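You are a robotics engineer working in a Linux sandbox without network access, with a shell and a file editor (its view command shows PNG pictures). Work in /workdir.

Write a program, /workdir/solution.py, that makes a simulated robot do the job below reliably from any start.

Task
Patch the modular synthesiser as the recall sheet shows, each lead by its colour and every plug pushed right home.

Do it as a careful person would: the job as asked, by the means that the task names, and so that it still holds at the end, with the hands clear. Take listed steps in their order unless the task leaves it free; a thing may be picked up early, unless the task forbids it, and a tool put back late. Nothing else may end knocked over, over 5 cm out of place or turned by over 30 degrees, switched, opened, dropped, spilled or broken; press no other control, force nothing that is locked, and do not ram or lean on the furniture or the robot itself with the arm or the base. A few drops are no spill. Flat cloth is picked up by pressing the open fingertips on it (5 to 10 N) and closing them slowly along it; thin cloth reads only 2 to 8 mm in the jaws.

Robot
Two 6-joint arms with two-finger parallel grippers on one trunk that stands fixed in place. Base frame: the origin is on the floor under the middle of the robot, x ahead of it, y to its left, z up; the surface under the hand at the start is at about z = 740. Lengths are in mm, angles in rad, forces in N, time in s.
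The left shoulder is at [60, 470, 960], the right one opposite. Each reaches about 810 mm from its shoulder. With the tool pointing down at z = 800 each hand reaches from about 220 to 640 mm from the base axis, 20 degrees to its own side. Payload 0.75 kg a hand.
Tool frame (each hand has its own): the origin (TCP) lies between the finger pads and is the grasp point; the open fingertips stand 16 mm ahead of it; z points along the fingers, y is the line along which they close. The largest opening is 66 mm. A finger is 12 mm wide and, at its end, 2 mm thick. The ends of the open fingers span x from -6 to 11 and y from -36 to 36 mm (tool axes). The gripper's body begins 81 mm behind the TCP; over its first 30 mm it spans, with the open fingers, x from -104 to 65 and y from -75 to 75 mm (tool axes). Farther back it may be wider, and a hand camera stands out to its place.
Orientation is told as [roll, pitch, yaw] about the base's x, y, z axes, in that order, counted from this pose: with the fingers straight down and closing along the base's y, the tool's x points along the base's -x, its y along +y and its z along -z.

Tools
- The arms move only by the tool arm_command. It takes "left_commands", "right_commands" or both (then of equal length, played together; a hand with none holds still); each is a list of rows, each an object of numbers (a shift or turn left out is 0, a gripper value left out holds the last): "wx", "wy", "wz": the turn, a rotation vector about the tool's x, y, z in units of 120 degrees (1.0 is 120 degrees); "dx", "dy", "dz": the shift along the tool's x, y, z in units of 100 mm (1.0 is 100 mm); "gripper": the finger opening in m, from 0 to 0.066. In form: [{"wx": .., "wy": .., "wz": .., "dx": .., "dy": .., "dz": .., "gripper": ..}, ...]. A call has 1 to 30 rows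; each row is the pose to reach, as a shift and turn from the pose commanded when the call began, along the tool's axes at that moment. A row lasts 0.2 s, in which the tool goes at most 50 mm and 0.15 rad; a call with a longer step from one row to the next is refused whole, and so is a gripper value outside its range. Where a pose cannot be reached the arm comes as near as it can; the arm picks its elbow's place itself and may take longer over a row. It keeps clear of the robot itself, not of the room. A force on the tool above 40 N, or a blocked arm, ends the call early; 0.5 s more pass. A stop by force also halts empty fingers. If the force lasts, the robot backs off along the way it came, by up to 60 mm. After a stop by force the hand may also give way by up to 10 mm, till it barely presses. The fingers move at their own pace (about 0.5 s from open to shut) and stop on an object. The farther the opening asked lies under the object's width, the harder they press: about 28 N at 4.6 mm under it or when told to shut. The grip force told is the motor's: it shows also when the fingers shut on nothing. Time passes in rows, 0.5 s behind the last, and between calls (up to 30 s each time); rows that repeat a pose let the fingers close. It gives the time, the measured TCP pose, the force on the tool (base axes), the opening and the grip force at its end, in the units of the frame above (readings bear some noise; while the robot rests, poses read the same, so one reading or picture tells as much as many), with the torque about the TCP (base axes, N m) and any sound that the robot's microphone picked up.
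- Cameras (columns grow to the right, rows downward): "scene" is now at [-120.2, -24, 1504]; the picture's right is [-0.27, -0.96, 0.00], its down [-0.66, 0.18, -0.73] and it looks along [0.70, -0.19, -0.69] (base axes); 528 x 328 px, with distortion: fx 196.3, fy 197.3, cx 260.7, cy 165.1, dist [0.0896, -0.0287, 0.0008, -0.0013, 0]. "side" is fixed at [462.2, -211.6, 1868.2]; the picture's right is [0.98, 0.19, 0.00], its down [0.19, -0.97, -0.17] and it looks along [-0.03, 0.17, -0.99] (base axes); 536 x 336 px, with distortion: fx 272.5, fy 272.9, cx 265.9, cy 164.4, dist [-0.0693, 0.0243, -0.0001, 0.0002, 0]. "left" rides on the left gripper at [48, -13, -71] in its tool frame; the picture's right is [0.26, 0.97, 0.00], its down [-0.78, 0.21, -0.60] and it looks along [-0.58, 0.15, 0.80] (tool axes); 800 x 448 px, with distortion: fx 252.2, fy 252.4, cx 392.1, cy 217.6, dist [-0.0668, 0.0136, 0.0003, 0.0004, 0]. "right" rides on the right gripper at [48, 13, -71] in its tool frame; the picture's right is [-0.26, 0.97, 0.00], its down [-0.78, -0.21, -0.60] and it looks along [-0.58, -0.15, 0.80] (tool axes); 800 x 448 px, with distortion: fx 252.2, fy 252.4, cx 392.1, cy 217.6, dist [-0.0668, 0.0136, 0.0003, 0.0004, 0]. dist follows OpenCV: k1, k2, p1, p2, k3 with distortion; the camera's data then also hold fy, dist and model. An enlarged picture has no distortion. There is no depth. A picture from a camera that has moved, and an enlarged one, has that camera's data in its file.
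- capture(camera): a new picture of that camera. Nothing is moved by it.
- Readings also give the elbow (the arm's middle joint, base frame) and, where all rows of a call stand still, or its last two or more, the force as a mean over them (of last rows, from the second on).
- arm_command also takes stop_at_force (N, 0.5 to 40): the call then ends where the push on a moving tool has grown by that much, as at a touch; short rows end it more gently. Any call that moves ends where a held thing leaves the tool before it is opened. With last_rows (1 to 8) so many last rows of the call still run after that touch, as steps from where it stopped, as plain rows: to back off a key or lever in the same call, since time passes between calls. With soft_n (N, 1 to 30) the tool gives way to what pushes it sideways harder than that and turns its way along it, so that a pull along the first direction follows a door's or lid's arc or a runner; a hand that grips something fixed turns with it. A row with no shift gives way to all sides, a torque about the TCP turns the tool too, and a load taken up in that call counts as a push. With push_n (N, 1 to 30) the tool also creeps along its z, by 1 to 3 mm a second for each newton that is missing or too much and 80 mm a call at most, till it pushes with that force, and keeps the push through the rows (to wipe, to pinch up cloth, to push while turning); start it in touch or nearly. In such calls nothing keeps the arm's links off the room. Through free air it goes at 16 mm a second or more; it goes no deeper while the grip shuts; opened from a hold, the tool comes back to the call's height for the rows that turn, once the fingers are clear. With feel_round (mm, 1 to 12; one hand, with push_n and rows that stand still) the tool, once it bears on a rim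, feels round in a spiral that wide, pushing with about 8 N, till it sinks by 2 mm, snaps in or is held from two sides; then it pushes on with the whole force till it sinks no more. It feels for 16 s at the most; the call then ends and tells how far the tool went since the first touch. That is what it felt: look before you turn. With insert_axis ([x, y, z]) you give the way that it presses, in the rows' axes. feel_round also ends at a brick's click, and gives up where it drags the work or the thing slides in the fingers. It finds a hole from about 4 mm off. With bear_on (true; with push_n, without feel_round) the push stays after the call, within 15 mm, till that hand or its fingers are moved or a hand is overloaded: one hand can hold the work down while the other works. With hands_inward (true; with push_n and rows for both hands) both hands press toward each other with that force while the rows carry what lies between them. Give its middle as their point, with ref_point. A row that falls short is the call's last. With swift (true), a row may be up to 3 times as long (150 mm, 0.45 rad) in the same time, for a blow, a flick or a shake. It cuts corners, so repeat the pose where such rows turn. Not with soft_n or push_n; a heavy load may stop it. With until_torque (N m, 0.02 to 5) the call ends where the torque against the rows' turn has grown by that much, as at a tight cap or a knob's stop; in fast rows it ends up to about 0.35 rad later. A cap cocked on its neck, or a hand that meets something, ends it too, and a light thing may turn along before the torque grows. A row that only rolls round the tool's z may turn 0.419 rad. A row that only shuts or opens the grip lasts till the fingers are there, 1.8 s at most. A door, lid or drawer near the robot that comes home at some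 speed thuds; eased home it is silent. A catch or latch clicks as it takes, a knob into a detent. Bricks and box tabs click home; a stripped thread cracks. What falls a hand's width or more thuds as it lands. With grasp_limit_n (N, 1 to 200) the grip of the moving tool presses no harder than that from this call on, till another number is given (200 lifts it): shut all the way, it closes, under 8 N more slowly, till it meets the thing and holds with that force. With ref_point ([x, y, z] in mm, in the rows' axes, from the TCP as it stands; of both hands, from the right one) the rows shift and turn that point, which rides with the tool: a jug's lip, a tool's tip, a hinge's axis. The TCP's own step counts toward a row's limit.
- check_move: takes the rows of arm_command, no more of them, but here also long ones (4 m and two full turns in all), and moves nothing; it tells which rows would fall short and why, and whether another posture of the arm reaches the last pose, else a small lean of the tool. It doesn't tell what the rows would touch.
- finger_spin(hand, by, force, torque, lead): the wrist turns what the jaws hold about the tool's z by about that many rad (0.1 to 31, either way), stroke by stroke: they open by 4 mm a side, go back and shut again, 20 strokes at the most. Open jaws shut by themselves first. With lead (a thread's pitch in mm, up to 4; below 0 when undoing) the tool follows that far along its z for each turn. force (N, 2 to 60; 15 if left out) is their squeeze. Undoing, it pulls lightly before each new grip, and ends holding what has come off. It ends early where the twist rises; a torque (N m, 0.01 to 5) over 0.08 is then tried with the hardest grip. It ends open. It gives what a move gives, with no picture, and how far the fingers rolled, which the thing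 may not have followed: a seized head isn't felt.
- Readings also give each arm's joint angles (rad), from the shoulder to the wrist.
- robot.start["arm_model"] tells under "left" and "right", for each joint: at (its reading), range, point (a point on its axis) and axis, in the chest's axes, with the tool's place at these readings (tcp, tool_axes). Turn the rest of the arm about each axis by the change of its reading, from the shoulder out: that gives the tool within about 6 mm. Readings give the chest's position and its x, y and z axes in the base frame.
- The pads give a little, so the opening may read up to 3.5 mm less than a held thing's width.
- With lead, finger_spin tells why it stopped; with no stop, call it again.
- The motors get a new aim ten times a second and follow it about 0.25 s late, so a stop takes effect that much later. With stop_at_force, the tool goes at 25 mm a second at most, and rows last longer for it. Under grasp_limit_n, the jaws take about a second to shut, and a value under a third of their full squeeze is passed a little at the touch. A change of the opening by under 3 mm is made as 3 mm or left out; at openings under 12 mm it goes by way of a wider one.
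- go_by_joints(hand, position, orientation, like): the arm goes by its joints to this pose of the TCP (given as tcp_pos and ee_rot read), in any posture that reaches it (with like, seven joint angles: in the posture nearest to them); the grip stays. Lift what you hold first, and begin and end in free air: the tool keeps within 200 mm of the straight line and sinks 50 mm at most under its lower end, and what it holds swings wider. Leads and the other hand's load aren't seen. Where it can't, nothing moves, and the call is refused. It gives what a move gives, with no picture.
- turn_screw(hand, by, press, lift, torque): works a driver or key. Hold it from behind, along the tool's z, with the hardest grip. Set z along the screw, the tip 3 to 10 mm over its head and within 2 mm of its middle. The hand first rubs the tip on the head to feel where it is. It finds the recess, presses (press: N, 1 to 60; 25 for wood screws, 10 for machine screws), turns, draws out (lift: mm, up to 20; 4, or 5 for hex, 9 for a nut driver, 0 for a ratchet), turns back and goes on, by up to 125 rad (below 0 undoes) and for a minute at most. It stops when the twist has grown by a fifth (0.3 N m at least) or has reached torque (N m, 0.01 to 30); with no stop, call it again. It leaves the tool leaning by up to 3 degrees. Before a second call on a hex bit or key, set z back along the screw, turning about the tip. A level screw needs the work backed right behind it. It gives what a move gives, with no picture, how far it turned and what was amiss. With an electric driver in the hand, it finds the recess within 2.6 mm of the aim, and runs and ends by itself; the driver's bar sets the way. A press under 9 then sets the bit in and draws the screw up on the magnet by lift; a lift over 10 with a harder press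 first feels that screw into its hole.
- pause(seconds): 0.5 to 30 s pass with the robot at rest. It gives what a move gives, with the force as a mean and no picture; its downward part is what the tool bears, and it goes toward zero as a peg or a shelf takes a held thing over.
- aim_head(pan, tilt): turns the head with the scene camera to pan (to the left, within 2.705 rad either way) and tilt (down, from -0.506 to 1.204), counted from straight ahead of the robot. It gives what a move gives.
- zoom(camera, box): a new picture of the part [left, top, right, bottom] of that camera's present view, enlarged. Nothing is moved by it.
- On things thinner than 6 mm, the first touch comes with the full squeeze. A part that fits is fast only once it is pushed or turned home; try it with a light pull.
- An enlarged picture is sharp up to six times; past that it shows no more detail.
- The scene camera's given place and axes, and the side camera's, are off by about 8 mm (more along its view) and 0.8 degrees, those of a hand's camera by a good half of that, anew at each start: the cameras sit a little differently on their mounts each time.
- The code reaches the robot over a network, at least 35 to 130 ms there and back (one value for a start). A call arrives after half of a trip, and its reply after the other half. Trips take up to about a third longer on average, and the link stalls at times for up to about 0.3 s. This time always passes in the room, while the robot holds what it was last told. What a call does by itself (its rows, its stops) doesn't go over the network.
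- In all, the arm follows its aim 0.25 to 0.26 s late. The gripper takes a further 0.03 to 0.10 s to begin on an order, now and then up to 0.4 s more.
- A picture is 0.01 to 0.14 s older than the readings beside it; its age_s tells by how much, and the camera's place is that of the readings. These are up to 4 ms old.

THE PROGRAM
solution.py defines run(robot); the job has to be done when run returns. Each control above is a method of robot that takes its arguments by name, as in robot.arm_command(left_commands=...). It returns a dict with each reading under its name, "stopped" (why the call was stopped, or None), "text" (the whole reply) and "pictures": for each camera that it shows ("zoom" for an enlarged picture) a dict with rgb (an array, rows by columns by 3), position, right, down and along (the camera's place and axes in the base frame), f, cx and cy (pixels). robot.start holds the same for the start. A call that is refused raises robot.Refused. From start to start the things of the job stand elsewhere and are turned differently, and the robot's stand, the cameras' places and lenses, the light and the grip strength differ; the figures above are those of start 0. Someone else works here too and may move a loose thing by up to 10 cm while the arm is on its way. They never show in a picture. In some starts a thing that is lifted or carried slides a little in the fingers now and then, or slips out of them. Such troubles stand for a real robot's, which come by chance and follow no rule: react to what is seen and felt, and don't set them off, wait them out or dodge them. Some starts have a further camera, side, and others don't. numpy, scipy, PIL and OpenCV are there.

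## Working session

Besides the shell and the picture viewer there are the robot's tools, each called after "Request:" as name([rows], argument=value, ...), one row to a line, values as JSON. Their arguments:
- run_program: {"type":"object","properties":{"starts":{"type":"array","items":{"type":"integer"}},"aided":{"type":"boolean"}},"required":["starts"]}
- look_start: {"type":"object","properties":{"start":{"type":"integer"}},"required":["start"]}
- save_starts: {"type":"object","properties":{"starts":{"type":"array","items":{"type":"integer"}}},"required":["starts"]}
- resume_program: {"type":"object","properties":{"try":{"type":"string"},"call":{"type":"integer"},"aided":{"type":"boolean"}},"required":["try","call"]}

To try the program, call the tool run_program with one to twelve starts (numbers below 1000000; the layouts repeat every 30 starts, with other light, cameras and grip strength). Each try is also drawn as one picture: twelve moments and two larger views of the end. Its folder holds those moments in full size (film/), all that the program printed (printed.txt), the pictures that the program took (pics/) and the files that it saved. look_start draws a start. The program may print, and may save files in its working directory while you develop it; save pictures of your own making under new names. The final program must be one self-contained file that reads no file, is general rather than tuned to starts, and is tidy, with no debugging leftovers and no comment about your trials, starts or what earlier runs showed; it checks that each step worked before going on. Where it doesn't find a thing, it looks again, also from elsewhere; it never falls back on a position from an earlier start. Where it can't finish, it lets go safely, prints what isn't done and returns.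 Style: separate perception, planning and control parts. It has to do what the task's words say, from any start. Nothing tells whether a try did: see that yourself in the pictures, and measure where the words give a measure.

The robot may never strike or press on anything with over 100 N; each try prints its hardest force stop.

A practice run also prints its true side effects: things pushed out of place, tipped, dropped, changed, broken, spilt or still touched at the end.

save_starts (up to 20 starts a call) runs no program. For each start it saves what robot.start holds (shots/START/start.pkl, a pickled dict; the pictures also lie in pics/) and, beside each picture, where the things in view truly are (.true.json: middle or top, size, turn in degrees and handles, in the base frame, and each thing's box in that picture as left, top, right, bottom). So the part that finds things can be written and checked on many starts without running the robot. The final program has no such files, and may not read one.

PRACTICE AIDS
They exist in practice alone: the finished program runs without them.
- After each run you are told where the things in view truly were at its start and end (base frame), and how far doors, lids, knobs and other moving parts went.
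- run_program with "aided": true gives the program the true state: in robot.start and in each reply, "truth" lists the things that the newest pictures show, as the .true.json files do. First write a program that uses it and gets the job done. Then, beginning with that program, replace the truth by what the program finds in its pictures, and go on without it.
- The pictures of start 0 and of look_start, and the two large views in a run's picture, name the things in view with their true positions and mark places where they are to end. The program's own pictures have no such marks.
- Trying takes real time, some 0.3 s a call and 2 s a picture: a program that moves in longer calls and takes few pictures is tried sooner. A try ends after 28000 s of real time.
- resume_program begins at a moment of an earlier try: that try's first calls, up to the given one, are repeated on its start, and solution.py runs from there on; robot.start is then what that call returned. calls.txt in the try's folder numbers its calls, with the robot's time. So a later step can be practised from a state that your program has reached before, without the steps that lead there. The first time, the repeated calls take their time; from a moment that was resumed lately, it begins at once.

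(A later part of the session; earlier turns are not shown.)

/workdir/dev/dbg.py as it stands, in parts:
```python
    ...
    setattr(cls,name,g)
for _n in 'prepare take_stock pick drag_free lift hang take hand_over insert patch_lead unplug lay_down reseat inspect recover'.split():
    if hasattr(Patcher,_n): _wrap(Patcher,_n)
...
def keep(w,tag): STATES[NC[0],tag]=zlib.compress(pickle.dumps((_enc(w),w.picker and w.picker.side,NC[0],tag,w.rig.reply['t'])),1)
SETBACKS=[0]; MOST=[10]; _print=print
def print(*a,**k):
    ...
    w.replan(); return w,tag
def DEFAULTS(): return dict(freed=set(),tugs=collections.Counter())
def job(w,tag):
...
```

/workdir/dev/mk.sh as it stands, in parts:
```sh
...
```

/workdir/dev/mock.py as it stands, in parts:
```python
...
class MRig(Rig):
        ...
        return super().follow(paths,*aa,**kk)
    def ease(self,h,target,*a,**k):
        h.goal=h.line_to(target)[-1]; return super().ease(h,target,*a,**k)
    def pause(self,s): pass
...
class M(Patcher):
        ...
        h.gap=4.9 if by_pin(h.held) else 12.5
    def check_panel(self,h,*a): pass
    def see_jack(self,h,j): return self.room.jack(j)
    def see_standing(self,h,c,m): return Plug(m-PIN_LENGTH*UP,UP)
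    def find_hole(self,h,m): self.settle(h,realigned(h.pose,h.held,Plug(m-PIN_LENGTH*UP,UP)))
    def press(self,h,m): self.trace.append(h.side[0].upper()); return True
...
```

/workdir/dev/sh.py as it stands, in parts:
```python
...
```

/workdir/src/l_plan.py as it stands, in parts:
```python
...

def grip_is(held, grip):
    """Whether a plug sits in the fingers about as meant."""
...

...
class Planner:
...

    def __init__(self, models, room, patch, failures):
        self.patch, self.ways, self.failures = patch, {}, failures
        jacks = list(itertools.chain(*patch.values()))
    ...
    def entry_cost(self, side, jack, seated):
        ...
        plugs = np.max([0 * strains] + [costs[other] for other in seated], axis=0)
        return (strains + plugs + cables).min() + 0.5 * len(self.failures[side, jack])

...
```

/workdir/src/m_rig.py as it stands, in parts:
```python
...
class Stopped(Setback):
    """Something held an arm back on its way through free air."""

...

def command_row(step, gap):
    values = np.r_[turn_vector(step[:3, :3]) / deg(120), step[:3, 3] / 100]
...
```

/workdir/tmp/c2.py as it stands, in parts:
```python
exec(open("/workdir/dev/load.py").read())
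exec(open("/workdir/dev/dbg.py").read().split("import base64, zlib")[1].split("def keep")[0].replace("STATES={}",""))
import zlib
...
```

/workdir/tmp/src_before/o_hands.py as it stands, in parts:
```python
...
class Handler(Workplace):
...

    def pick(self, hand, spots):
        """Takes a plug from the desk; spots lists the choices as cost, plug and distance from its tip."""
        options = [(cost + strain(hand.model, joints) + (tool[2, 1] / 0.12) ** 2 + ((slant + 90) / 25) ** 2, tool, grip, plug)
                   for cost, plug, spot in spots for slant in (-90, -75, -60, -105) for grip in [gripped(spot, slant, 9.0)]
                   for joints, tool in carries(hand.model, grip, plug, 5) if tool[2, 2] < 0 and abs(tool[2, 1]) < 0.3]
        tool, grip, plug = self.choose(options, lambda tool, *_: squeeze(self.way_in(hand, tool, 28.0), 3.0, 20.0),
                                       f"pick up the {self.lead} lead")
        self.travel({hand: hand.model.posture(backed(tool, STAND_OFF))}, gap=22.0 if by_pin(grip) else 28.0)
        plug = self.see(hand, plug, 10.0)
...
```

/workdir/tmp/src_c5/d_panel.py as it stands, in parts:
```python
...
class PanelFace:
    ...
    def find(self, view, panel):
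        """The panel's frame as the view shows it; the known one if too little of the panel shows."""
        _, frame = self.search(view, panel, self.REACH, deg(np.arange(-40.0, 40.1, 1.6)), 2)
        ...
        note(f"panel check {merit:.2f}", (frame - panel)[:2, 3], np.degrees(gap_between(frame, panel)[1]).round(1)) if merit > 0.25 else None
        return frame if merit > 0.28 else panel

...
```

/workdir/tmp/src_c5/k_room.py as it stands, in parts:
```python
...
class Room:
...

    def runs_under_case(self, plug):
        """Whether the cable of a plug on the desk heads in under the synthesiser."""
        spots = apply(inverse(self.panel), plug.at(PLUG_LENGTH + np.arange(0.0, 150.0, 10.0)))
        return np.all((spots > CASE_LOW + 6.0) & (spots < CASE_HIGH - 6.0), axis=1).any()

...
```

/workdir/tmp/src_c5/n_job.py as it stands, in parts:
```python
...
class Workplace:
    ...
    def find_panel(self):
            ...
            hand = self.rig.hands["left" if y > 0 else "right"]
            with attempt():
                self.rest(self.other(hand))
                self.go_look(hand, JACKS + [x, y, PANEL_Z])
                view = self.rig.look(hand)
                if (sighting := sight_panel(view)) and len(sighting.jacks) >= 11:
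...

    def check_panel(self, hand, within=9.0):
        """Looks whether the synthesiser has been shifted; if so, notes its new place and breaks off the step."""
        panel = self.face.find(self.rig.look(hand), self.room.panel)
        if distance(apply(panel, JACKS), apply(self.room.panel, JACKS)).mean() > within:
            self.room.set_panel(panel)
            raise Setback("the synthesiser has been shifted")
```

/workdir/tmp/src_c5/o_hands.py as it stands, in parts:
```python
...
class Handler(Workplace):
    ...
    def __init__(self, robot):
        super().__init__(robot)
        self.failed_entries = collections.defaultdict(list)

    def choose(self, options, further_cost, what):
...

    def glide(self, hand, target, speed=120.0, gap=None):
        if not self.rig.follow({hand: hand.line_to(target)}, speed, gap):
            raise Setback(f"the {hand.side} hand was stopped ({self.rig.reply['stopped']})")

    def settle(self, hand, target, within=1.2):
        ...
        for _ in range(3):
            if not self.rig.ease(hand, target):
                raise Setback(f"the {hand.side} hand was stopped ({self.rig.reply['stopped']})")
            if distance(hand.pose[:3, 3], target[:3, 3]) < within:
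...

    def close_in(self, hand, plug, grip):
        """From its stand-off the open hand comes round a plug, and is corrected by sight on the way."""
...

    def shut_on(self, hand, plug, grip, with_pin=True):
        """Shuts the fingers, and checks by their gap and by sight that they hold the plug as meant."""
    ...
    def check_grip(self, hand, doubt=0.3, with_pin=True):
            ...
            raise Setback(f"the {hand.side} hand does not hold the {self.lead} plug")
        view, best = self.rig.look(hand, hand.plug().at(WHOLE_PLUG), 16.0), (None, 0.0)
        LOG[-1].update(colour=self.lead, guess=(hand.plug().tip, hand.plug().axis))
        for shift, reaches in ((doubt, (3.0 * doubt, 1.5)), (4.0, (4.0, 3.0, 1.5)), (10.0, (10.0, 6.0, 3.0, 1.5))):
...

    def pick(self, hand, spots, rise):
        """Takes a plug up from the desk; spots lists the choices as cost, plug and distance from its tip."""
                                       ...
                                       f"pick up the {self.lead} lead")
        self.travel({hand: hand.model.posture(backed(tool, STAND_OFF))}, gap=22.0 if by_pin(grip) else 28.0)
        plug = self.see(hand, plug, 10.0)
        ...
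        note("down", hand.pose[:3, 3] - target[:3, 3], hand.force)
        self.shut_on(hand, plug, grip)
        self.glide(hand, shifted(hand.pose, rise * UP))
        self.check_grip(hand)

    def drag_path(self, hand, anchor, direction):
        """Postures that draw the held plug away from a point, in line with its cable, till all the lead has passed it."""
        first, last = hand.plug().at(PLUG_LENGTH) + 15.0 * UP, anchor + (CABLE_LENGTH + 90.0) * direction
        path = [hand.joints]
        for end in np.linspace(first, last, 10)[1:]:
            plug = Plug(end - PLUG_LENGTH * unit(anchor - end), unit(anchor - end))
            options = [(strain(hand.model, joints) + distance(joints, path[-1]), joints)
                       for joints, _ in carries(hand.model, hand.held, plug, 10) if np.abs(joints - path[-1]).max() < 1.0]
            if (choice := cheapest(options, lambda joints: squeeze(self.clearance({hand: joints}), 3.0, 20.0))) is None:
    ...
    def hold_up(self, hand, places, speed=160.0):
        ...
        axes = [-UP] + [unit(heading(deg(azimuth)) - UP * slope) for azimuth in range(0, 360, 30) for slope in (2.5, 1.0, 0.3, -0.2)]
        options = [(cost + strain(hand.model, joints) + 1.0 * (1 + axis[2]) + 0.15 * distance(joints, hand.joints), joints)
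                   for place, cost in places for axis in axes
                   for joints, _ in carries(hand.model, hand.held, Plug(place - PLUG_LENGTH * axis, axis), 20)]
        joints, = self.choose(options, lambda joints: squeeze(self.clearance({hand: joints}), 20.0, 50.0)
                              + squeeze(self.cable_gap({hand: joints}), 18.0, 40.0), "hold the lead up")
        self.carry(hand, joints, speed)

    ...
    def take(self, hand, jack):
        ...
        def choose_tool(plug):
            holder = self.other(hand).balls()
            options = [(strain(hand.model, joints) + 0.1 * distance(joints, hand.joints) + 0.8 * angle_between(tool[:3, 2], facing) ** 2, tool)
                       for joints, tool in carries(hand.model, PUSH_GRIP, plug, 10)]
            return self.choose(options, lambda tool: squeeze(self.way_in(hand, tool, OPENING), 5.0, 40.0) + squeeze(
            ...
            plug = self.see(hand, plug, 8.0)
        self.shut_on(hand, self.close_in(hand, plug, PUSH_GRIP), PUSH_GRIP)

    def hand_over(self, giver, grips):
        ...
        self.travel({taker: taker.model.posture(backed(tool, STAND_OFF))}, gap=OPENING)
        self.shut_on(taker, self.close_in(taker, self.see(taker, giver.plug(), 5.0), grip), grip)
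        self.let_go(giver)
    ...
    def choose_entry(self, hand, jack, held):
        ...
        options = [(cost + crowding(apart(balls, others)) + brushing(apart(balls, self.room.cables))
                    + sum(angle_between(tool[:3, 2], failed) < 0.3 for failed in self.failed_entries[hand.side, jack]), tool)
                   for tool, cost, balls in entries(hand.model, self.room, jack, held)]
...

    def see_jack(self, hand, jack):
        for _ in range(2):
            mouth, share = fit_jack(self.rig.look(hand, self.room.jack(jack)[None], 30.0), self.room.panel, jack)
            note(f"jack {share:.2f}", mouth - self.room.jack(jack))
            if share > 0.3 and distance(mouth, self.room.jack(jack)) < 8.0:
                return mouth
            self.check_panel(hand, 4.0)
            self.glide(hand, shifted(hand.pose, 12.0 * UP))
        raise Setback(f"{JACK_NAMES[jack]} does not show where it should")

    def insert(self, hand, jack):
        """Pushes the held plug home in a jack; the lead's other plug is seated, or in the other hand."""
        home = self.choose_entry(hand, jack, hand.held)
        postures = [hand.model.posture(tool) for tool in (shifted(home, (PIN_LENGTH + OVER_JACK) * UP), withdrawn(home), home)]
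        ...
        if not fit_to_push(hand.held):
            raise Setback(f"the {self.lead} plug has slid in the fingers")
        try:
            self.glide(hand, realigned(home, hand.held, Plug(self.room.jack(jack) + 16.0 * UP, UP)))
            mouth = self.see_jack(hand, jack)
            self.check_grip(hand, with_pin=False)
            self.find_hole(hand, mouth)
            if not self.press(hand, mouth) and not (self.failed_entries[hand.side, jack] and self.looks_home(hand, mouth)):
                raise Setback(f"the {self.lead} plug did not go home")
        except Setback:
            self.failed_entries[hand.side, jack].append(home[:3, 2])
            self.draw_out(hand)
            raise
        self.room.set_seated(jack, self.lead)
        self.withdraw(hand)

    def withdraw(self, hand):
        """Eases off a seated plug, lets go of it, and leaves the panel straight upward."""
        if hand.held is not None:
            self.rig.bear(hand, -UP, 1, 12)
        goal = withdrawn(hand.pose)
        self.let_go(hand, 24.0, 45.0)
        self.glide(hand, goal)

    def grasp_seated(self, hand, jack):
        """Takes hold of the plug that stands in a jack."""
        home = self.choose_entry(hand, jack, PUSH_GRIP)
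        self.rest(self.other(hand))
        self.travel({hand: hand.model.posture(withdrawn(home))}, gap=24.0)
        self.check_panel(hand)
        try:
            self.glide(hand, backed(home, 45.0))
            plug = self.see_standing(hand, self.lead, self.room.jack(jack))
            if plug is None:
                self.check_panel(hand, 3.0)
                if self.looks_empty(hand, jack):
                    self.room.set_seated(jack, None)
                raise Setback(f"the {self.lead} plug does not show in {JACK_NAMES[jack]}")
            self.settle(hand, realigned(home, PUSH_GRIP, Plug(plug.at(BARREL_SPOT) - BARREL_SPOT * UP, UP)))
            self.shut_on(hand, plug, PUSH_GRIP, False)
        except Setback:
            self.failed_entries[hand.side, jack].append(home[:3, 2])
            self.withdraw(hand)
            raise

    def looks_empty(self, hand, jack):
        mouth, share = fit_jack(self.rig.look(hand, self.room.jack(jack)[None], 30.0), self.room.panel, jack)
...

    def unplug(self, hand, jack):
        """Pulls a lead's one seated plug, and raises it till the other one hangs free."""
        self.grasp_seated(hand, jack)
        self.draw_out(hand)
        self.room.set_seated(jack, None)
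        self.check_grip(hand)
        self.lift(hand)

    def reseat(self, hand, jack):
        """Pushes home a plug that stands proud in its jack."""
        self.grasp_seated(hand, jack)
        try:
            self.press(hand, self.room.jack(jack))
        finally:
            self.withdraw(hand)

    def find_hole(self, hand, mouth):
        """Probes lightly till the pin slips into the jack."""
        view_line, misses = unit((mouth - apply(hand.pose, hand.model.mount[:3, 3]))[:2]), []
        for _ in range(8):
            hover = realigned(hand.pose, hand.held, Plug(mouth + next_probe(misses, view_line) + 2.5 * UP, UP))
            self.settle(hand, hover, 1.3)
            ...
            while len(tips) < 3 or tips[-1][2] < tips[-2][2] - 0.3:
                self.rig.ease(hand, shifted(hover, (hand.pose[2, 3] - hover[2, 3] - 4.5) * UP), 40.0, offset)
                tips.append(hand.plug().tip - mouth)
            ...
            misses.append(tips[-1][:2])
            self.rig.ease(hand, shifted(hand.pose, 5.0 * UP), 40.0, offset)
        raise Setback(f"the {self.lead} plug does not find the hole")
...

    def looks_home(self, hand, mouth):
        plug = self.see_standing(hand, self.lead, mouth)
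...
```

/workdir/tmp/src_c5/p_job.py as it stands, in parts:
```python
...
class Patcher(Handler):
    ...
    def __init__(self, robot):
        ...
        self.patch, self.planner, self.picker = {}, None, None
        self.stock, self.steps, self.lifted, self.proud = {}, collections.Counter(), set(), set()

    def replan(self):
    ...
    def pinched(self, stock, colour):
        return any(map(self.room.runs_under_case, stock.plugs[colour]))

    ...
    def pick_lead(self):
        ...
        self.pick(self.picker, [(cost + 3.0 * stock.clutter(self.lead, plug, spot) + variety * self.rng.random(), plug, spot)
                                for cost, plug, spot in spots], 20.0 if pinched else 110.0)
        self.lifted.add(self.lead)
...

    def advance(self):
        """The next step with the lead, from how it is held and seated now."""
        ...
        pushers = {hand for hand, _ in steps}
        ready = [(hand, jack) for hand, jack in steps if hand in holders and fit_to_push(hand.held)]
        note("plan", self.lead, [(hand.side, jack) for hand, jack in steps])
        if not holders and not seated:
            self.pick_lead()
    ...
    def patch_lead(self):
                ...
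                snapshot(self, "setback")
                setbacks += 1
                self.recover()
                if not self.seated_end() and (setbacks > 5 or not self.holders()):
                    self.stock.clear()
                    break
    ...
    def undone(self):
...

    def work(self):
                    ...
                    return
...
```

```bash
cd /workdir && rm -rf tmp/src_c6 && cp -r src tmp/src_c6 && python3 - <<'E'
from dev.ed import *
# C
sub('d_panel','''        """The panel's frame as the view shows it; the known one if too little of the panel shows."""''','''        """The panel's frame as the view shows it, given where it was; None if too little of it shows."""''')
sub('d_panel','return frame if merit > 0.28 else panel','return frame if merit > 0.28 else None')
cut('n_job','    def check_panel(',None,'''    def check_panel(self, hand, within=9.0):
        """The panel as the hand's camera shows it, if it does; a shifted one is noted and breaks off the step."""
        panel = self.face.find(self.rig.look(hand), self.room.panel)
        if panel is not None and distance(apply(panel, JACKS), apply(self.room.panel, JACKS)).mean() > within:
            self.room.set_panel(panel)
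            raise Setback("the synthesiser has been shifted")
        return panel


''')
cut('o_hands','    def see_jack(','    def insert(','''    def see_jack(self, hand, jack):
        """The mouth of a jack, from its ring or, if a cable hides that, from the markings round it."""
        for _ in range(2):
            mouth, share = fit_jack(self.rig.look(hand, self.room.jack(jack)[None], 30.0), self.room.panel, jack)
            note(f"jack {share:.2f}", mouth - self.room.jack(jack))
            if share > 0.4 and distance(mouth, self.room.jack(jack)) < 8.0:
                return mouth
            if (panel := self.check_panel(hand, 6.0)) is not None:
                return apply(panel, JACKS[jack])
            self.glide(hand, shifted(hand.pose, 12.0 * UP))
        raise Setback(f"{JACK_NAMES[jack]} does not show where it should")

''')
# B
sub('o_hands','''        view, best = self.rig.look(hand, hand.plug().at(WHOLE_PLUG), 16.0), (None, 0.0)
''','''        with_pin = with_pin and not pin_hidden(hand.held)
        view, best = self.rig.look(hand, hand.plug().at(WHOLE_PLUG), 16.0), (None, 0.0)
''')
sub('l_plan','''def grip_is(''','''def pin_hidden(held):
    """Whether a finger stands between the hand's camera and the pin."""
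    return not by_pin(held) and -85.0 < grip_slant(held) < 0.0


def grip_is(''')
# F
sub('o_hands','''        self.failed_entries = collections.defaultdict(list)
''','''        self.failed_entries, self.failed_poses = collections.defaultdict(list), collections.defaultdict(list)
        self.loose = set()  # jacks whose plugs have not been heard to snap home
''')
sub('o_hands','''    def glide(''','''    def misgiving(self, hand, tool):
        """The cost of a pose for being like those in which the hand has failed with this lead."""
        gaps = (gap_between(tool, failed) for failed in self.failed_poses[hand.side, self.lead])
        return sum(1.5 * math.exp(-(shift / 200.0) ** 2 - (angle / 0.6) ** 2) for shift, angle in gaps)

    def glide(''')
sub('o_hands','''        if not self.rig.follow({hand: hand.line_to(target)}, speed, gap):
            raise Setback(''','''        if not self.rig.follow({hand: hand.line_to(target)}, speed, gap):
            raise Stopped(''')
sub('o_hands','''            if not self.rig.ease(hand, target):
                raise Setback(''','''            if not self.rig.ease(hand, target):
                raise Stopped(''')
sub('m_rig','"""Something held an arm back on its way through free air."""','"""Something held an arm back on its way, or took what it held."""')
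cut('o_hands','    def pick(','        self.travel({hand: hand.model.posture(backed(tool, STAND_OFF))}, gap=22.0','''    def pick(self, hand, spots):
        """Grips a plug that lies on the desk; spots lists the choices as cost, plug and distance from its tip."""
        options = [(cost + strain(hand.model, joints) + (tool[2, 1] / 0.12) ** 2 + ((slant + 90) / 25) ** 2, tool, grip, plug)
                   for cost, plug, spot in spots for slant in (-90, -75, -60, -105) for grip in [gripped(spot, slant, 9.0)]
                   for joints, tool in carries(hand.model, grip, plug, 5) if tool[2, 2] < 0 and abs(tool[2, 1]) < 0.3]
        tool, grip, plug = self.choose(options, lambda tool, *_: squeeze(self.way_in(hand, tool, 28.0), 3.0, 20.0)
                                       + self.misgiving(hand, tool), f"pick up the {self.lead} lead")
''')
sub('o_hands','''        self.shut_on(hand, plug, grip)
        self.glide(hand, shifted(hand.pose, rise * UP))
        self.check_grip(hand)
''','''        self.shut_on(hand, plug, grip)

    def raise_plug(self, hand, rise):
        self.glide(hand, shifted(hand.pose, rise * UP))
        self.check_grip(hand)

    def put_back(self, hand, place):
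        """Takes a plug back to just over the pose in which it was gripped, and lets go of it there."""
        with attempt():
            self.travel({hand: hand.model.posture(shifted(place, 20.0 * UP), 0.0)}, 120.0)
        self.let_go(hand)
''')
sub('o_hands','''        joints, = self.choose(options, lambda joints: squeeze(self.clearance({hand: joints}), 20.0, 50.0)
                              + squeeze(self.cable_gap({hand: joints}), 18.0, 40.0), "hold the lead up")
''','''        joints, _ = self.choose(options, lambda joints, tool: squeeze(self.clearance({hand: joints}), 20.0, 50.0)
                                + squeeze(self.cable_gap({hand: joints}), 18.0, 40.0) + self.misgiving(hand, tool),
                                "hold the lead up")
''')
sub('o_hands','''0.15 * distance(joints, hand.joints), joints)
                   for place, cost in places for axis in axes
                   for joints, _ in''','''0.15 * distance(joints, hand.joints), joints, tool)
                   for place, cost in places for axis in axes
                   for joints, tool in''')
sub('o_hands','''            options = [(strain(hand.model, joints) + 0.1 * distance(joints, hand.joints) + 0.8 * angle_between(tool[:3, 2], facing) ** 2, tool)
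''','''            options = [(strain(hand.model, joints) + 0.1 * distance(joints, hand.joints) + self.misgiving(hand, tool)
                        + 0.8 * angle_between(tool[:3, 2], facing) ** 2, tool)
''')
# D
cut('o_hands','    def close_in(','    def shut_on(','''    def close_in(self, hand, plug, grip, hanging=False):
        """From its stand-off the open hand comes round a plug, corrected by sight, and grips it."""
        self.glide(hand, backed(realigned(hand.pose, grip, plug), 35.0))
        free = self.see(hand, plug, 4.0)
        self.settle(hand, realigned(hand.pose, grip, free), 2.5)
        plug = self.see(hand, free, 3.0)
        receded = (plug.at(45.0) - free.at(45.0)) @ unit(hand.pose[:3, 2] * [1, 1, 0])
        if hanging and receded > 3.0:  # the back of the hand pushes the cable, so it has to lean away from that
            grip = gripped(grip_spot(grip), grip_slant(grip) + min(1.0 + receded / 2.3, 7.0))
            note(f"receded {receded:.1f}")
            self.settle(hand, realigned(hand.pose, grip, free), 2.5)
            plug = self.see(hand, free, 4.0)
        elif distance((target := realigned(hand.pose, grip, plug))[:3, 3], hand.pose[:3, 3]) > 1.5:
            self.settle(hand, target)
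        self.shut_on(hand, plug, grip)

''')
sub('o_hands','self.shut_on(hand, self.close_in(hand, plug, PUSH_GRIP), PUSH_GRIP)','self.close_in(hand, plug, PUSH_GRIP, hanging=True)')
sub('o_hands','self.shut_on(taker, self.close_in(taker, self.see(taker, giver.plug(), 5.0), grip), grip)','self.close_in(taker, self.see(taker, giver.plug(), 5.0), grip)')
# A
cut('o_hands','''            self.find_hole(hand, mouth)
            if not self.press''','    def looks_empty(','''            self.find_hole(hand, mouth)
            if not (snapped := self.press(hand, mouth)):
                self.check_grip(hand, with_pin=False)
                if hand.plug().tip[2] > mouth[2] - PIN_LENGTH / 2:
                    raise Setback(f"the {self.lead} plug jams in {JACK_NAMES[jack]}")
        except Setback:
            self.failed_entries[hand.side, jack].append(home[:3, 2])
            self.draw_out(hand, jack)
            raise
        self.note_seated(jack, snapped)
        try:
            for _ in range(2):
                if jack in self.loose:
                    self.ease_off(hand)
                    self.press_again(hand, jack, home, mouth)
        finally:
            self.withdraw(hand)

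    def note_seated(self, jack, snapped):
        self.room.set_seated(jack, self.lead)
        self.loose = self.loose - {jack} if snapped else self.loose | {jack}

    def ease_off(self, hand):
        """Takes the push off a plug in a jack, and lets go of it."""
        if hand.held is not None:
            self.rig.bear(hand, -UP, 1, 12)
        place = hand.pose
        self.let_go(hand, 24.0, 45.0)
        return place

    def withdraw(self, hand):
        """Leaves a plug in its jack, and the panel straight upward."""
        self.glide(hand, withdrawn(self.ease_off(hand)))

    def come_to(self, hand, jack):
        """Brings the empty hand over a jack; returns the pose in which it would hold the plug there."""
        home = self.choose_entry(hand, jack, PUSH_GRIP)
        self.rest(self.other(hand))
        self.travel({hand: hand.model.posture(withdrawn(home))}, gap=24.0)
        self.check_panel(hand)
        self.failed_entries[hand.side, jack].append(home[:3, 2])
        return home

    def grasp_seated(self, hand, jack, home, mouth):
        """Takes hold of the plug that stands in a jack."""
        self.glide(hand, backed(home, 45.0))
        plug = self.see_standing(hand, self.lead, mouth)
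        if plug is None:
            self.check_panel(hand, 3.0)
            if self.looks_empty(hand, jack):
                self.room.set_seated(jack, None)
            raise Setback(f"the {self.lead} plug does not show in {JACK_NAMES[jack]}")
        self.settle(hand, realigned(home, PUSH_GRIP, Plug(plug.at(BARREL_SPOT) - BARREL_SPOT * UP, UP)))
        self.shut_on(hand, plug, PUSH_GRIP, False)

    def press_again(self, hand, jack, home, mouth):
        self.grasp_seated(hand, jack, home, mouth)
        if self.press(hand, mouth):
            self.note_seated(jack, True)

''')
cut('o_hands','    def unplug(','    def find_hole(','''    def unplug(self, hand, jack):
        """Pulls a lead's one seated plug, and raises it till the other one hangs free."""
        home = self.come_to(hand, jack)
        try:
            self.grasp_seated(hand, jack, home, self.room.jack(jack))
        except Setback:
            self.withdraw(hand)
            raise
        self.draw_out(hand, jack)
        self.check_grip(hand)
        self.lift(hand)

    def reseat(self, hand, jack):
        """Pushes home a plug that stands proud in its jack."""
        home = self.come_to(hand, jack)
        try:
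            self.press_again(hand, jack, home, self.room.jack(jack))
        finally:
            self.withdraw(hand)

''')
cut('o_hands','    def looks_home(',None,'''    def draw_out(self, hand, jack):
        """Pulls the held plug straight up out of its jack and raises it, or else leaves it there."""
        for force in (8, 16, 24, 30, 30, 30):
            if hand.held is not None and hand.plug().tip[2] < PANEL_Z - 10.0 and hand.gap > 2.0:
                self.rig.bear(hand, UP, force, 6)
                note(f"pull {force}", hand.plug().tip[2] - PANEL_Z, hand.force)
        if hand.gap < 2.0 or hand.plug().tip[2] < PANEL_Z - 10.0:
            self.note_seated(jack, False)
            self.withdraw(hand)
            raise Setback(f"the {self.lead} plug was not drawn out of {JACK_NAMES[jack]}")
        self.room.set_seated(jack, None)
        self.glide(hand, shifted(hand.pose, (PANEL_Z + OVER_JACK - hand.plug().tip[2]) * UP), 60.0)


''')
# E
sub('k_room','''    def runs_under_case(self, plug):
        """Whether the cable of a plug on the desk heads in under the synthesiser."""
        spots = apply(inverse(self.panel), plug.at(PLUG_LENGTH + np.arange(0.0, 150.0, 10.0)))
        return np.all((spots > CASE_LOW + 6.0) & (spots < CASE_HIGH - 6.0), axis=1).any()''','''    def runs_under_case(self, plug, margin):
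        """Whether the cable of a plug on the desk heads in under the synthesiser, or to within a margin of it."""
        spots = apply(inverse(self.panel), plug.at(PLUG_LENGTH + np.arange(0.0, 170.0, 5.0)))
        return np.all((spots > CASE_LOW - margin) & (spots < CASE_HIGH + margin), axis=1).any()''')
sub('p_job','''        return any(map(self.room.runs_under_case, stock.plugs[colour]))''','''        """Whether a lead is likely to be caught under the synthesiser; less speaks for that once it has resisted."""
        return any(self.room.runs_under_case(plug, 30.0 if colour in self.snagged else -6.0) for plug in stock.plugs[colour])''')
sub('p_job','''        self.stock, self.steps, self.lifted, self.proud = {}, collections.Counter(), set(), set()
''','''        self.stock, self.steps = {}, collections.Counter()
        self.lifted, self.snagged = set(), set()  # leads that have been picked up, and those that were held back then
        self.proud = set()  # jacks whose plugs were seen to stand too high
''')
cut('p_job','''                                for cost, plug, spot in spots], 20.0''','    def advance(','''                                for cost, plug, spot in spots])
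        self.lifted.add(self.lead)
        place = self.picker.pose
        try:
            self.raise_plug(self.picker, 20.0 if pinched else 110.0)
            if pinched:
                self.drag_free(self.picker)
            self.lift(self.picker)
        except Stopped:
            self.snagged.add(self.lead)
            self.check_grip(self.picker)
            self.put_back(self.picker, place)
            raise

''')
sub('o_hands','''        with attempt():
            self.glide(hand, shifted(hand.pose, -max(self.clearance({hand: hand.joints}) - 15.0, 0.0) * UP))
        self.let_go(hand)
        raise Setback(f"the {self.lead} lead is caught''','''        raise Stopped(f"the {self.lead} lead is caught''')
sub('p_job','''        ready = [(hand, jack) for hand, jack in steps if hand in holders and fit_to_push(hand.held)]
''','''        ready = [(hand, jack) for hand, jack in steps if hand in holders and fit_to_push(hand.held)
                 and any(entries(hand.model, self.room, jack, hand.held))]
''')
sub('p_job','''                setbacks += 1
''','''                setbacks += 1
                for hand in self.hands:
                    self.failed_poses[hand.side, self.lead].append(hand.pose)
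''')
sub('p_job','if jack not in self.room.seated or jack in self.proud]','if jack not in self.room.seated or jack in self.proud | self.loose]')
sub('p_job','''                for jack in self.proud:
                    self.lead = self.room.seated[jack]
                    self.reseat(self.hand_for(jack), jack)
                self.inspect()
                if not self.proud and not self.open_leads():
                    return
''','''                for jack in (self.proud | self.loose) & set(self.room.seated):
                    self.lead = self.room.seated[jack]
                    with attempt():
                        self.reseat(self.hand_for(jack), jack)
                self.inspect()
                if not self.undone():
                    return
''')
sub('dev/dbg.py',"def DEFAULTS(): return dict(freed=set(),tugs=collections.Counter())","def DEFAULTS(): return dict(snagged=set(),loose=set(),failed_poses=collections.defaultdict(list))")
sub('dev/dbg.py',"MOST=[10]","MOST=[14]")
sub('dev/dbg.py',"lay_down reseat","lay_down put_back press_again reseat")
E
grep -n "looks_home\|grasp_seated\|draw_out" src/*.py dev/mock.py
```

```text
src/o_hands.py:363:            self.draw_out(hand, jack)
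src/o_hands.py:399:    def grasp_seated(self, hand, jack, home, mouth):
src/o_hands.py:412:        self.grasp_seated(hand, jack, home, mouth)
src/o_hands.py:428:            self.grasp_seated(hand, jack, home, self.room.jack(jack))
src/o_hands.py:432:        self.draw_out(hand, jack)
src/o_hands.py:478:    def draw_out(self, hand, jack):
dev/mock.py:55:    def draw_out(self,h): self.glide(h,shifted(h.pose,(PANEL_Z+OVER_JACK-h.plug().tip[2])*UP))
```

```bash
cd /workdir && sed -i 's/failed_entries/tried_entries/g' src/*.py && python3 - <<'E'
from dev.ed import *
cut('o_hands','    def draw_out(',None,'''    def draw_out(self, hand, jack):
        """Pulls the held plug straight up out of its jack and raises it, or else leaves it there."""
        pulls = 0
        while hand.plug().tip[2] < PANEL_Z - 10.0 and pulls < 6:
            pulls += 1
            self.rig.bear(hand, UP, min(8 * pulls, 30), 6)
            note(f"pull {pulls}", hand.plug().tip[2] - PANEL_Z, hand.force)
        if pulls and (hand.plug().tip[2] < PANEL_Z - 10.0 or hand.gap < BARREL_GAP - 3.0):
            self.note_seated(jack, False)
            self.withdraw(hand)
            raise Setback(f"the {self.lead} plug was not drawn out of {JACK_NAMES[jack]}")
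        self.room.set_seated(jack, None)
        self.glide(hand, shifted(hand.pose, (PANEL_Z + OVER_JACK - hand.plug().tip[2]) * UP), 60.0)


''')
sub('o_hands','''            self.tried_entries[hand.side, jack].append(home[:3, 2])
            self.draw_out(hand, jack)
''','''            if hand.held is not None:
                self.draw_out(hand, jack)
''')
sub('o_hands','''            raise Setback(f"the {self.lead} plug has slid in the fingers")
''','''            raise Setback(f"the {self.lead} plug has slid in the fingers")
        self.tried_entries[hand.side, jack].append(home[:3, 2])
''')
sub('o_hands','''sum(angle_between(tool[:3, 2], failed) < 0.3 for failed in''','''sum(angle_between(tool[:3, 2], tried) < 0.3 for tried in''')
sub('l_plan','def __init__(self, models, room, patch, failures):\n        self.patch, self.ways, self.failures = patch, {}, failures','def __init__(self, models, room, patch, tried):\n        self.patch, self.ways, self.tried = patch, {}, tried')
sub('l_plan','len(self.failures[side, jack])','len(self.tried[side, jack])')
cut('o_hands','    def put_back(','    def drag_path(','')
sub('p_job','        place = self.picker.pose\n','        over_desk = self.picker.line_to(shifted(self.picker.pose, 20.0 * UP))[-1]\n')
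sub('p_job','''            self.put_back(self.picker, place)
''','''            self.travel({self.picker: over_desk}, 120.0)
            self.let_go(self.picker)
''')
sub('dev/dbg.py',"failed_poses=collections.defaultdict(list))","failed_poses=collections.defaultdict(list),tried_entries=collections.defaultdict(list))")
sub('dev/mock.py',"def draw_out(self,h):","def draw_out(self,h,j):")
E
sed -n 1,30p dev/ex22.py; python3 dev/res.py 43.72; python3 dev/mock.py 0 2
```

```text
class Done(Exception): pass
def press(self, hand, mouth):
    snaps, axes = self.rig.sounds["snap"], hand.pose[:3,:3].copy()
    axes = realigned(hand.pose, hand.held, Plug(mouth, UP))[:3,:3]
    for force in (8, 14, 19, 24, 29, 30):
        went_on = self.rig.bear(hand, -UP, force, 10, axes)
        note(f"push {force} {hand.plug().at(PIN_LENGTH)[2] - mouth[2]:.1f}", hand.force, self.rig.sounds["snap"] > snaps, np.degrees(turn_vector(axes.T@hand.pose[:3,:3])), hand.plug().at(PIN_LENGTH)[:2]-mouth[:2], self.rig.reply[hand.side+'_moment'])
        if self.rig.sounds["snap"] > snaps: break
    self.see_standing(hand,self.lead,mouth); self.check_grip(hand,with_pin=False)
    self.withdraw(hand)
    raise Done
Handler.press=press
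def job(w,tag):
    w.advance()
def snapshot(*a): pass
43c 52a 87a 111a 125a 140a 154a 168a 187a 220c 224a 239a 254a 270a 296a 314a 377a 402c 406a 423a 437a 456a 472a 507a 523a 544a 561a 573a 600a 618a 641c 645a 660a 690a 707a 725a 743a 761a 779a
0 [471.  70.]  y:htLhL g:tLhL w:tLhL r:tRhR p:htLR b:htLR 12 579s cpu 40
1 [ 379. -121.]  g:htLR y:tRhR w:htLR r:tRhR b:tRhR p:htLR 12 588s cpu 71
```

```bash
cd /workdir && cat > dev/ex23.py <<'E'

def job(w,tag):
    try: w.advance()
    except Setback as s: print('setback:',s)
    print('loose',w.loose)
def snapshot(*a): pass
E
python3 dev/res.py 43.72 472 ex23
```

```text
2500 solution.py
043_start72 (472, 'advance') 196274
```

Request:
resume_program(try="043_start72", call=472)

```text
start 72: the program ran to its end; ended at 852 s after 56 calls; force stops 0; side effects: none; picture: runs/045_start72/film.png
truly, at the start (base frame, mm): yellow patch lead middle [468.0, 372.0, 743.0]; yellow patch plug middle [592.0, 402.0, 747.0], turned 94.0 degrees; yellow patch plug middle [595.0, 357.0, 747.0], turned 94.0 degrees; white patch lead middle [416.0, -291.0, 743.0]; white patch plug middle [540.0, -260.0, 747.0], turned 94.0 degrees; white patch plug middle [543.0, -305.0, 747.0], turned 94.0 degrees; blue patch lead middle [433.0, 293.0, 743.0]; blue patch plug middle [559.0, 316.0, 747.0], turned 90.0 degrees; blue patch plug middle [559.0, 271.0, 747.0], turned 90.0 degrees; green patch lead middle [498.0, -108.0, 743.0]; green patch plug middle [626.0, -116.0, 747.0], turned 76.0 degrees; green patch plug middle [615.0, -160.0, 747.0], turned 76.0 degrees; red patch lead middle [328.0, 550.0, 743.0]; red patch plug middle [441.0, 491.0, 747.0], turned 52.0 degrees; red patch plug middle [414.0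, 455.0, 747.0], turned 52.0 degrees; purple patch lead middle [539.0, -200.0, 743.0]
truly, at the end (base frame, mm): yellow patch lead middle [493.0, 56.0, 847.0]; yellow patch plug middle [479.0, 82.0, 808.0], turned -173.0 degrees; yellow patch plug middle [487.0, 137.0, 808.0], turned 95.0 degrees; white patch lead middle [492.0, 38.0, 850.0]; white patch plug middle [444.0, 143.0, 808.0], turned -95.0 degrees; white patch plug middle [465.0, -29.0, 811.0], turned 89.0 degrees; blue patch lead middle [433.0, 293.0, 743.0]; blue patch plug middle [559.0, 316.0, 747.0], turned 90.0 degrees; blue patch plug middle [559.0, 271.0, 747.0], turned 90.0 degrees; green patch lead middle [454.0, -63.0, 834.0]; green patch plug middle [414.0, -79.0, 808.0], turned 178.0 degrees; green patch plug middle [472.0, 26.0, 808.0], turned -30.0 degrees; red patch lead middle [328.0, 550.0, 743.0]; red patch plug middle [441.0, 491.0, 747.0], turned 52.0 degrees; red patch plug middle [414.0, 455.0, 747.0], turned 52.0 degrees; purple patch lead middle [512.0, -232.0, 743.0]
 [-1.8  4.8 28. ] False
    push 30 2.6 [ 2.8  0.4 30.8] False
loose {6}
                                                                                                                                                                                                                                                                                                                                                                                                                                                                                                                                                                                                                                                                                                                                                                                                                                                                                                                                                                                                                                                                                                                                                                                                                                                                                               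                                                                                                                                                                                                                                                                                                                                                                                                                                                                                                                                                                                                                                                                                                                                                                                                                                                                                                                                                                                                                                                                                                                                                                                                 
seated 6 t 852.2 real 298
```

```bash
cd /workdir && cut -c1-160 runs/045_start72/printed.txt | grep -v "^ *$"; python3 - <<'E'
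exec(open("/workdir/dev/load.py").read())
L=logged('45.72'); print([(n,l['tag']) for n,l in enumerate(L)])
E
```

```text
plan white [('left', 6)]
>insert white left 6 t=753 c=472
  chose at 0.45
  azimuth -24 [ 1.   0.8  1.4 -1.1  0.5  1.6]
  grip#0 left 0.3 0.77
  holds at 47.5 slant 51.2 [-0.1  5.4] 12.2
  jack 0.71 [-1.6  0.4  0.3]
  grip#3 left 0.3 0.71
  holds at 47.3 slant 51.1 [-0.1  5.5] 12.2
  probe [ 0.5  0.5 -0.8] [ 0.1 -0.6  1. ]
  probe [-1.3  0.7 -5.7] [-1.7  3.7  1.8]
  push 8 19.1 [-2.7  4.2  6.3] False
  push 14 18.0 [-3.3  4.4 11.8] False
  push 19 10.3 [-2.   3.8 15.4] False
  push 24 3.1 [-0.7  3.5 19.6] False
  push 29 2.3 [-1.9  5.5 27.2] False
  push 30 1.8 [ 1.5  3.1 29.6] False
  push 30 1.7 [ 5.2 -0.5 31.8] False
  grip#4 left 0.3 0.61
  holds at 47.2 slant 51.2 [-0.2  5.1] 12.2
  >press_again white left 6 t=791 c=494
    standing white 0.91 [-2.8  1.7  4.6] [0.2 0.7]
    grip#6 left 1.5 0.73
    holds at 52.1 slant 52.2 [0. 3.] 12.3
    push 8 4.3 [-2.5  1.3  7.6] False
    push 14 3.9 [-1.6  0.8 12. ] False
    push 19 3.7 [-1.6  1.5 16.9] False
    push 24 3.4 [-2.4  3.5 22.8] False
    push 29 2.8 [-2.   4.4 26.8] False
    push 30 2.1 [ 0.5  2.7 30.5] False
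    push 30 2.1 [ 4.6 -1.2 31.5] False
  >press_again white left 6 t=822 c=511
    standing white 0.92 [-3.5  2.   4. ] [0.3 0.8]
    grip#8 left 1.5 0.73
    holds at 51.0 slant 51.8 [-0.   4.3] 12.2
    push 8 3.6 [-3.  3.  8.] False
    push 14 3.6 [-2.2  2.5 11.6] False
    push 19 3.4 [-1.2  2.1 16.3] False
    push 24 3.2 [-2.1  4.  22.2] False
    push 29 2.7 [-1.8  4.8 28. ] False
    push 30 2.6 [ 2.8  0.4 30.8] False
loose {6}
seated 6 t 852.2 real 298
[(0, 'check_grip'), (1, 'check_panel'), (2, 'see_jack'), (3, 'check_grip'), (4, 'check_grip'), (5, 'see_standing'), (6, 'check_grip'), (7, 'see_standing'), (8, 'check_grip')]
```

```bash
cd /workdir && cat > dev/snaps.py <<'E'
import re,sys,glob
for d in sorted(sum([glob.glob(f'/workdir/runs/{a}*') for a in sys.argv[1:]],[])):
    out=[]; cur=None
    for l in open(d+'/printed.txt'):
        if m:=re.match(r'\s*>(insert|press_again) (\w+) (\w+) (\d+)',l): cur=[m[4]+m[3][0].upper()+('*' if m[1]!='insert' else ''),'','']; out.append(cur)
        if (m:=re.match(r'\s*azimuth (\S+)',l)) and cur: cur[1]=m[1]
        if (m:=re.match(r'\s*push (\d+) (\S+).*(True|False)',l)) and cur: cur[2]=m[1]+('' if m[3]=='True' else f'!{m[2]}')
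    print(d[14:],' '.join(f'{a}({b}):{c}' for a,b,c in out if c))
E
python3 dev/snaps.py 028 034 043; python3 dev/sh.py 3 460 45.72:4,5,8
```

```text
028_start31 4R(92):29 10L(-56):29 0R(20):19 2R(0):24
028_start32 0R(32):24 2R(96):19 1L(-88):24 6L(-28):19 4L(8):29 10R(120):24 7R(-44):24 9R(96):19 11R(96):19 12R(108):24 3L(-84):24 13R(92):24
028_start33 10L(-92):24 4L(-8):24 0R(32):24 2R(12):24
028_start35 4L(-92):24 10L(-44):24 0R(24):19 2R(4):19 1L(8):24 6R(-12):19 7R(-16):24 9R(92):19 3R(0):19 13R(104):19 11L(-48):19 12R(104):19
034_start41 4L(-20):24 10L(-40):19 1L(16):29!2.3 6R(-12):19 7R(-16):24 9R(92):24 0L(-100):19 2R(20):24 3L(4):24 13R(-16):14 11L(-40):19 12R(104):24
034_start42 0L(28):19 2L(24):24 1L(-64):19 6L(-4):24 9L(-12):19 7L(-20):19 11L(-12):24 3L(24):24 13R(68):14!23.1
034_start43 4L(-88):29 10L(-28):24 7R(0):19 9R(80):19 11L(-28):19 12R(96):19 3L(-24):24 13R(84):19 2L(-80):19 0R(4):24
034_start44 0L(40):19 2L(24):19 10L(-88):24 4L(8):24 1L(36):19 6L(-16):19 7R(12):19 9R(84):24 3L(28):14 13R(-16):19 11L(-12):19 12R(96):24
034_start45 10L(-88):24 4L(-92):24 2L(-88):19 0L(-96):19 1L(32):24 6L(-16):19 7R(-8):24 11L(-16):24 12R(100):24 3L(24):19 13R(8):24
034_start46 0R(44):19 2R(32):24 4L(8):14 10L(-24):24 1L(16):14 6L(-16):24 7R(-8):24 9R(88):19 11R(88):24 12R(104):19 3R(32):19 13R(20):14
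043_start58 10L(-84):24 4L(-16):24
043_start68 4L(-20):19 10R(112):24 0R(32):24 2R(20):24 1L(20):19 6R(-16):24 7R(-20):24 9R(88):24
043_start69 0L(-100):19 2R(80):19 4L(4):24 10L(-24):19 1L(20):14 6L(-8):30!2.8 1L(24):14 6R(-8):24 7R(0):24 9R(96):19 11L(-24):24 12R(108):24 3L(40):24 13R(96):19
043_start72 4R(80):29 10L(-28):19 0L(20):19 2L(-16):29 1L(20):19 6L(-24):30!1.8 1L(-92):24 6L(-20):24
```

View /workdir/tmp/m.png

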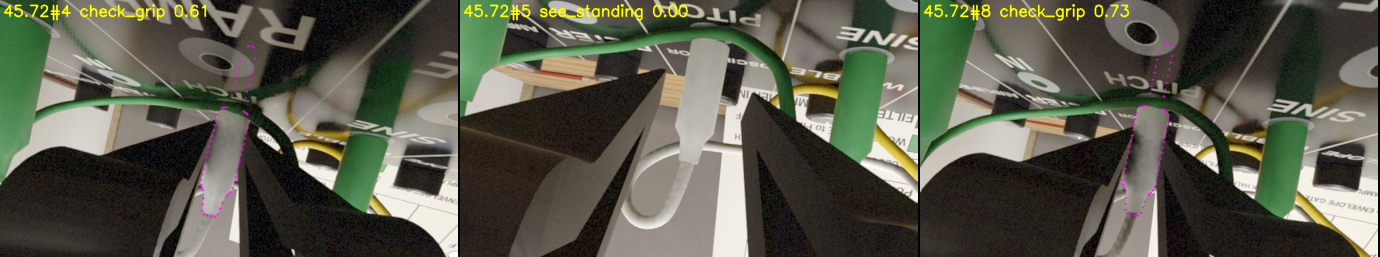

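```bash
cd /workdir && python3 dev/sh.py 2 690 45.72:1,2,3,7
```

```text
(no output)
```

View /workdir/tmp/m.png

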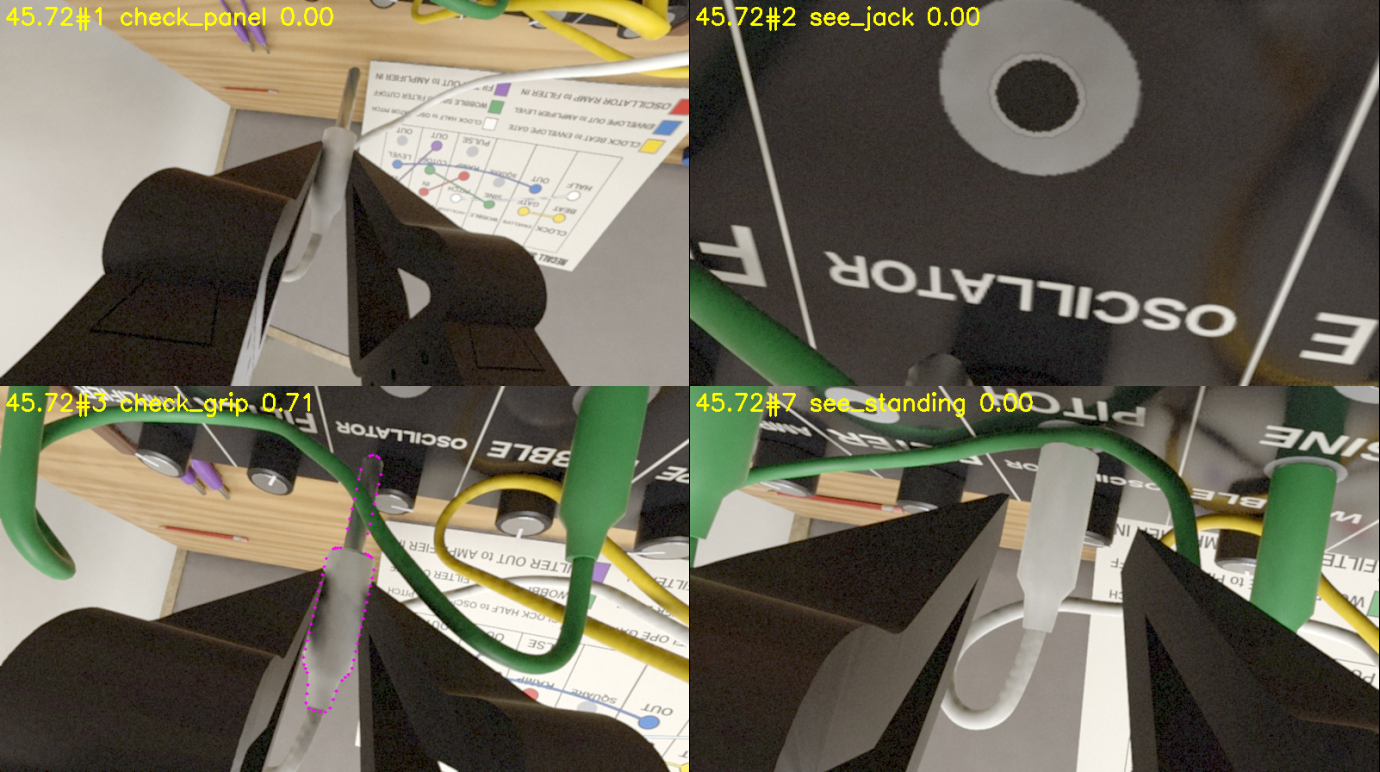

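```bash
cd /workdir && python3 - <<'E'
from dev.ed import *
cut('m_rig','    def ease(','def command_row(','''    def ease(self, hand, targets, speed=60.0, offset=None):
        """Short moves through some poses, reckoned from how far the joints rest from their aim in free air."""
        path = hand.line_to(targets[0]) + [hand.line_to(target)[-1] for target in targets[1:]]
        aims = np.array([hand.aim] + hand.aims_along(path, hand.offset() if offset is None else offset))
        return all(self.play(call) for call in timetable({hand: aims}, speed, 2))


''')
sub('o_hands','self.rig.ease(hand, target)','self.rig.ease(hand, [target])')
sub('o_hands','self.rig.ease(hand, shifted(hover, (hand.pose[2, 3] - hover[2, 3] - 4.5) * UP), 40.0, offset)','self.rig.ease(hand, [shifted(hover, (hand.pose[2, 3] - hover[2, 3] - 4.5) * UP)], 40.0, offset)')
sub('o_hands','self.rig.ease(hand, shifted(hand.pose, 5.0 * UP), 40.0, offset)','self.rig.ease(hand, [shifted(hand.pose, 5.0 * UP)], 40.0, offset)')
sub('dev/mock.py','h.goal=h.line_to(target)[-1]','h.goal=h.line_to(target[-1])[-1]')
E
cat > dev/ex24.py <<'E'

class Done(Exception): pass
_fh=Handler.find_hole
def peek(self,hand): self.rig.look(hand, hand.plug().at(np.array([0.,40.])), 40.0)
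def sweep(self,hand,mouth,R):
    hover=realigned(hand.pose, hand.held, Plug(mouth + 3.0*UP, UP))
    self.settle(hand,hover,1.3); peek(self,hand)
    self.rig.ease(hand,[shifted(hover,R*heading(a)) for a in np.linspace(0,2.3*np.pi,20)]+[hover],50.0)
    note('swept',hand.plug().tip-mouth,hand.force); peek(self,hand)
def fh(self,hand,mouth):
    for R in (0,12,18):
        if R: sweep(self,hand,mouth,R)
        _fh(self,hand,mouth)
        if self.press(hand,mouth): peek(self,hand); raise Done
        for k in range(1,7):
            if hand.plug().tip[2]<mouth[2]-1: self.rig.bear(hand,UP,min(8*k,30),5); note('pull',hand.plug().tip-mouth)
    raise Done
Handler.find_hole=fh
def job(w,tag): w.advance()
def snapshot(*a): pass
E
python3 dev/res.py 43.72 472 ex24
```

```text
2515 solution.py
043_start72 (472, 'advance') 196274
```

Request:
resume_program(try="043_start72", call=472)

```text
start 72: the program ran to its end; ended at 851 s after 70 calls; force stops 0; side effects: modular white lead b is still touched; picture: runs/046_start72/film.png
truly, at the start (base frame, mm): yellow patch lead middle [468.0, 372.0, 743.0]; yellow patch plug middle [592.0, 402.0, 747.0], turned 94.0 degrees; yellow patch plug middle [595.0, 357.0, 747.0], turned 94.0 degrees; white patch lead middle [416.0, -291.0, 743.0]; white patch plug middle [540.0, -260.0, 747.0], turned 94.0 degrees; white patch plug middle [543.0, -305.0, 747.0], turned 94.0 degrees; blue patch lead middle [433.0, 293.0, 743.0]; blue patch plug middle [559.0, 316.0, 747.0], turned 90.0 degrees; blue patch plug middle [559.0, 271.0, 747.0], turned 90.0 degrees; green patch lead middle [498.0, -108.0, 743.0]; green patch plug middle [626.0, -116.0, 747.0], turned 76.0 degrees; green patch plug middle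 [615.0, -160.0, 747.0], turned 76.0 degrees; red patch lead middle [328.0, 550.0, 743.0]; red patch plug middle [441.0, 491.0, 747.0], turned 52.0 degrees; red patch plug middle [414.0, 455.0, 747.0], turned 52.0 degrees; purple patch lead middle [539.0, -200.0, 743.0]
truly, at the end (base frame, mm): yellow patch lead middle [495.0, 54.0, 847.0]; yellow patch plug middle [481.0, 81.0, 808.0], turned -173.0 degrees; yellow patch plug middle [489.0, 136.0, 808.0], turned 95.0 degrees; white patch lead middle [485.0, 29.0, 910.0]; white patch plug middle [446.0, 141.0, 808.0], turned -95.0 degrees; white patch plug middle [471.0, -29.0, 930.0], turned 86.0 degrees; blue patch lead middle [433.0, 293.0, 743.0]; blue patch plug middle [559.0, 316.0, 747.0], turned 90.0 degrees; blue patch plug middle [559.0, 271.0, 747.0], turned 90.0 degrees; green patch lead middle [460.0, -70.0, 840.0]; green patch plug middle [416.0, -80.0, 808.0], turned 178.0 degrees; green patch plug middle [474.0, 25.0, 808.0], turned -30.0 degrees; red patch lead middle [328.0, 550.0, 743.0]; red patch plug middle [441.0, 491.0, 747.0], turned 52.0 degrees; red patch plug middle [414.0, 455.0, 747.0], turned 52.0 degrees; purple patch lead middle [512.0, -232.0, 743.0]
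 'job:2514', 'advance:2275', 'insert:2029', 'fh:2508', 'find_hole:2137']
                                                                                                                                                                                                                                                                                                                                                                                                                                                                                                                                                                                                                                                                                                                                                                                                                                                                                                                                                                                                                                                                                                                                                                                                                                                                                                                                                                                                                                                                                                                                                                                                                                                                                                                                                                                                                                                                                                                                                                                                                                                                                                                                                                                                                                                                                                                                                                                                                       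                                                                         
seated 5 t 851.3 real 297
```

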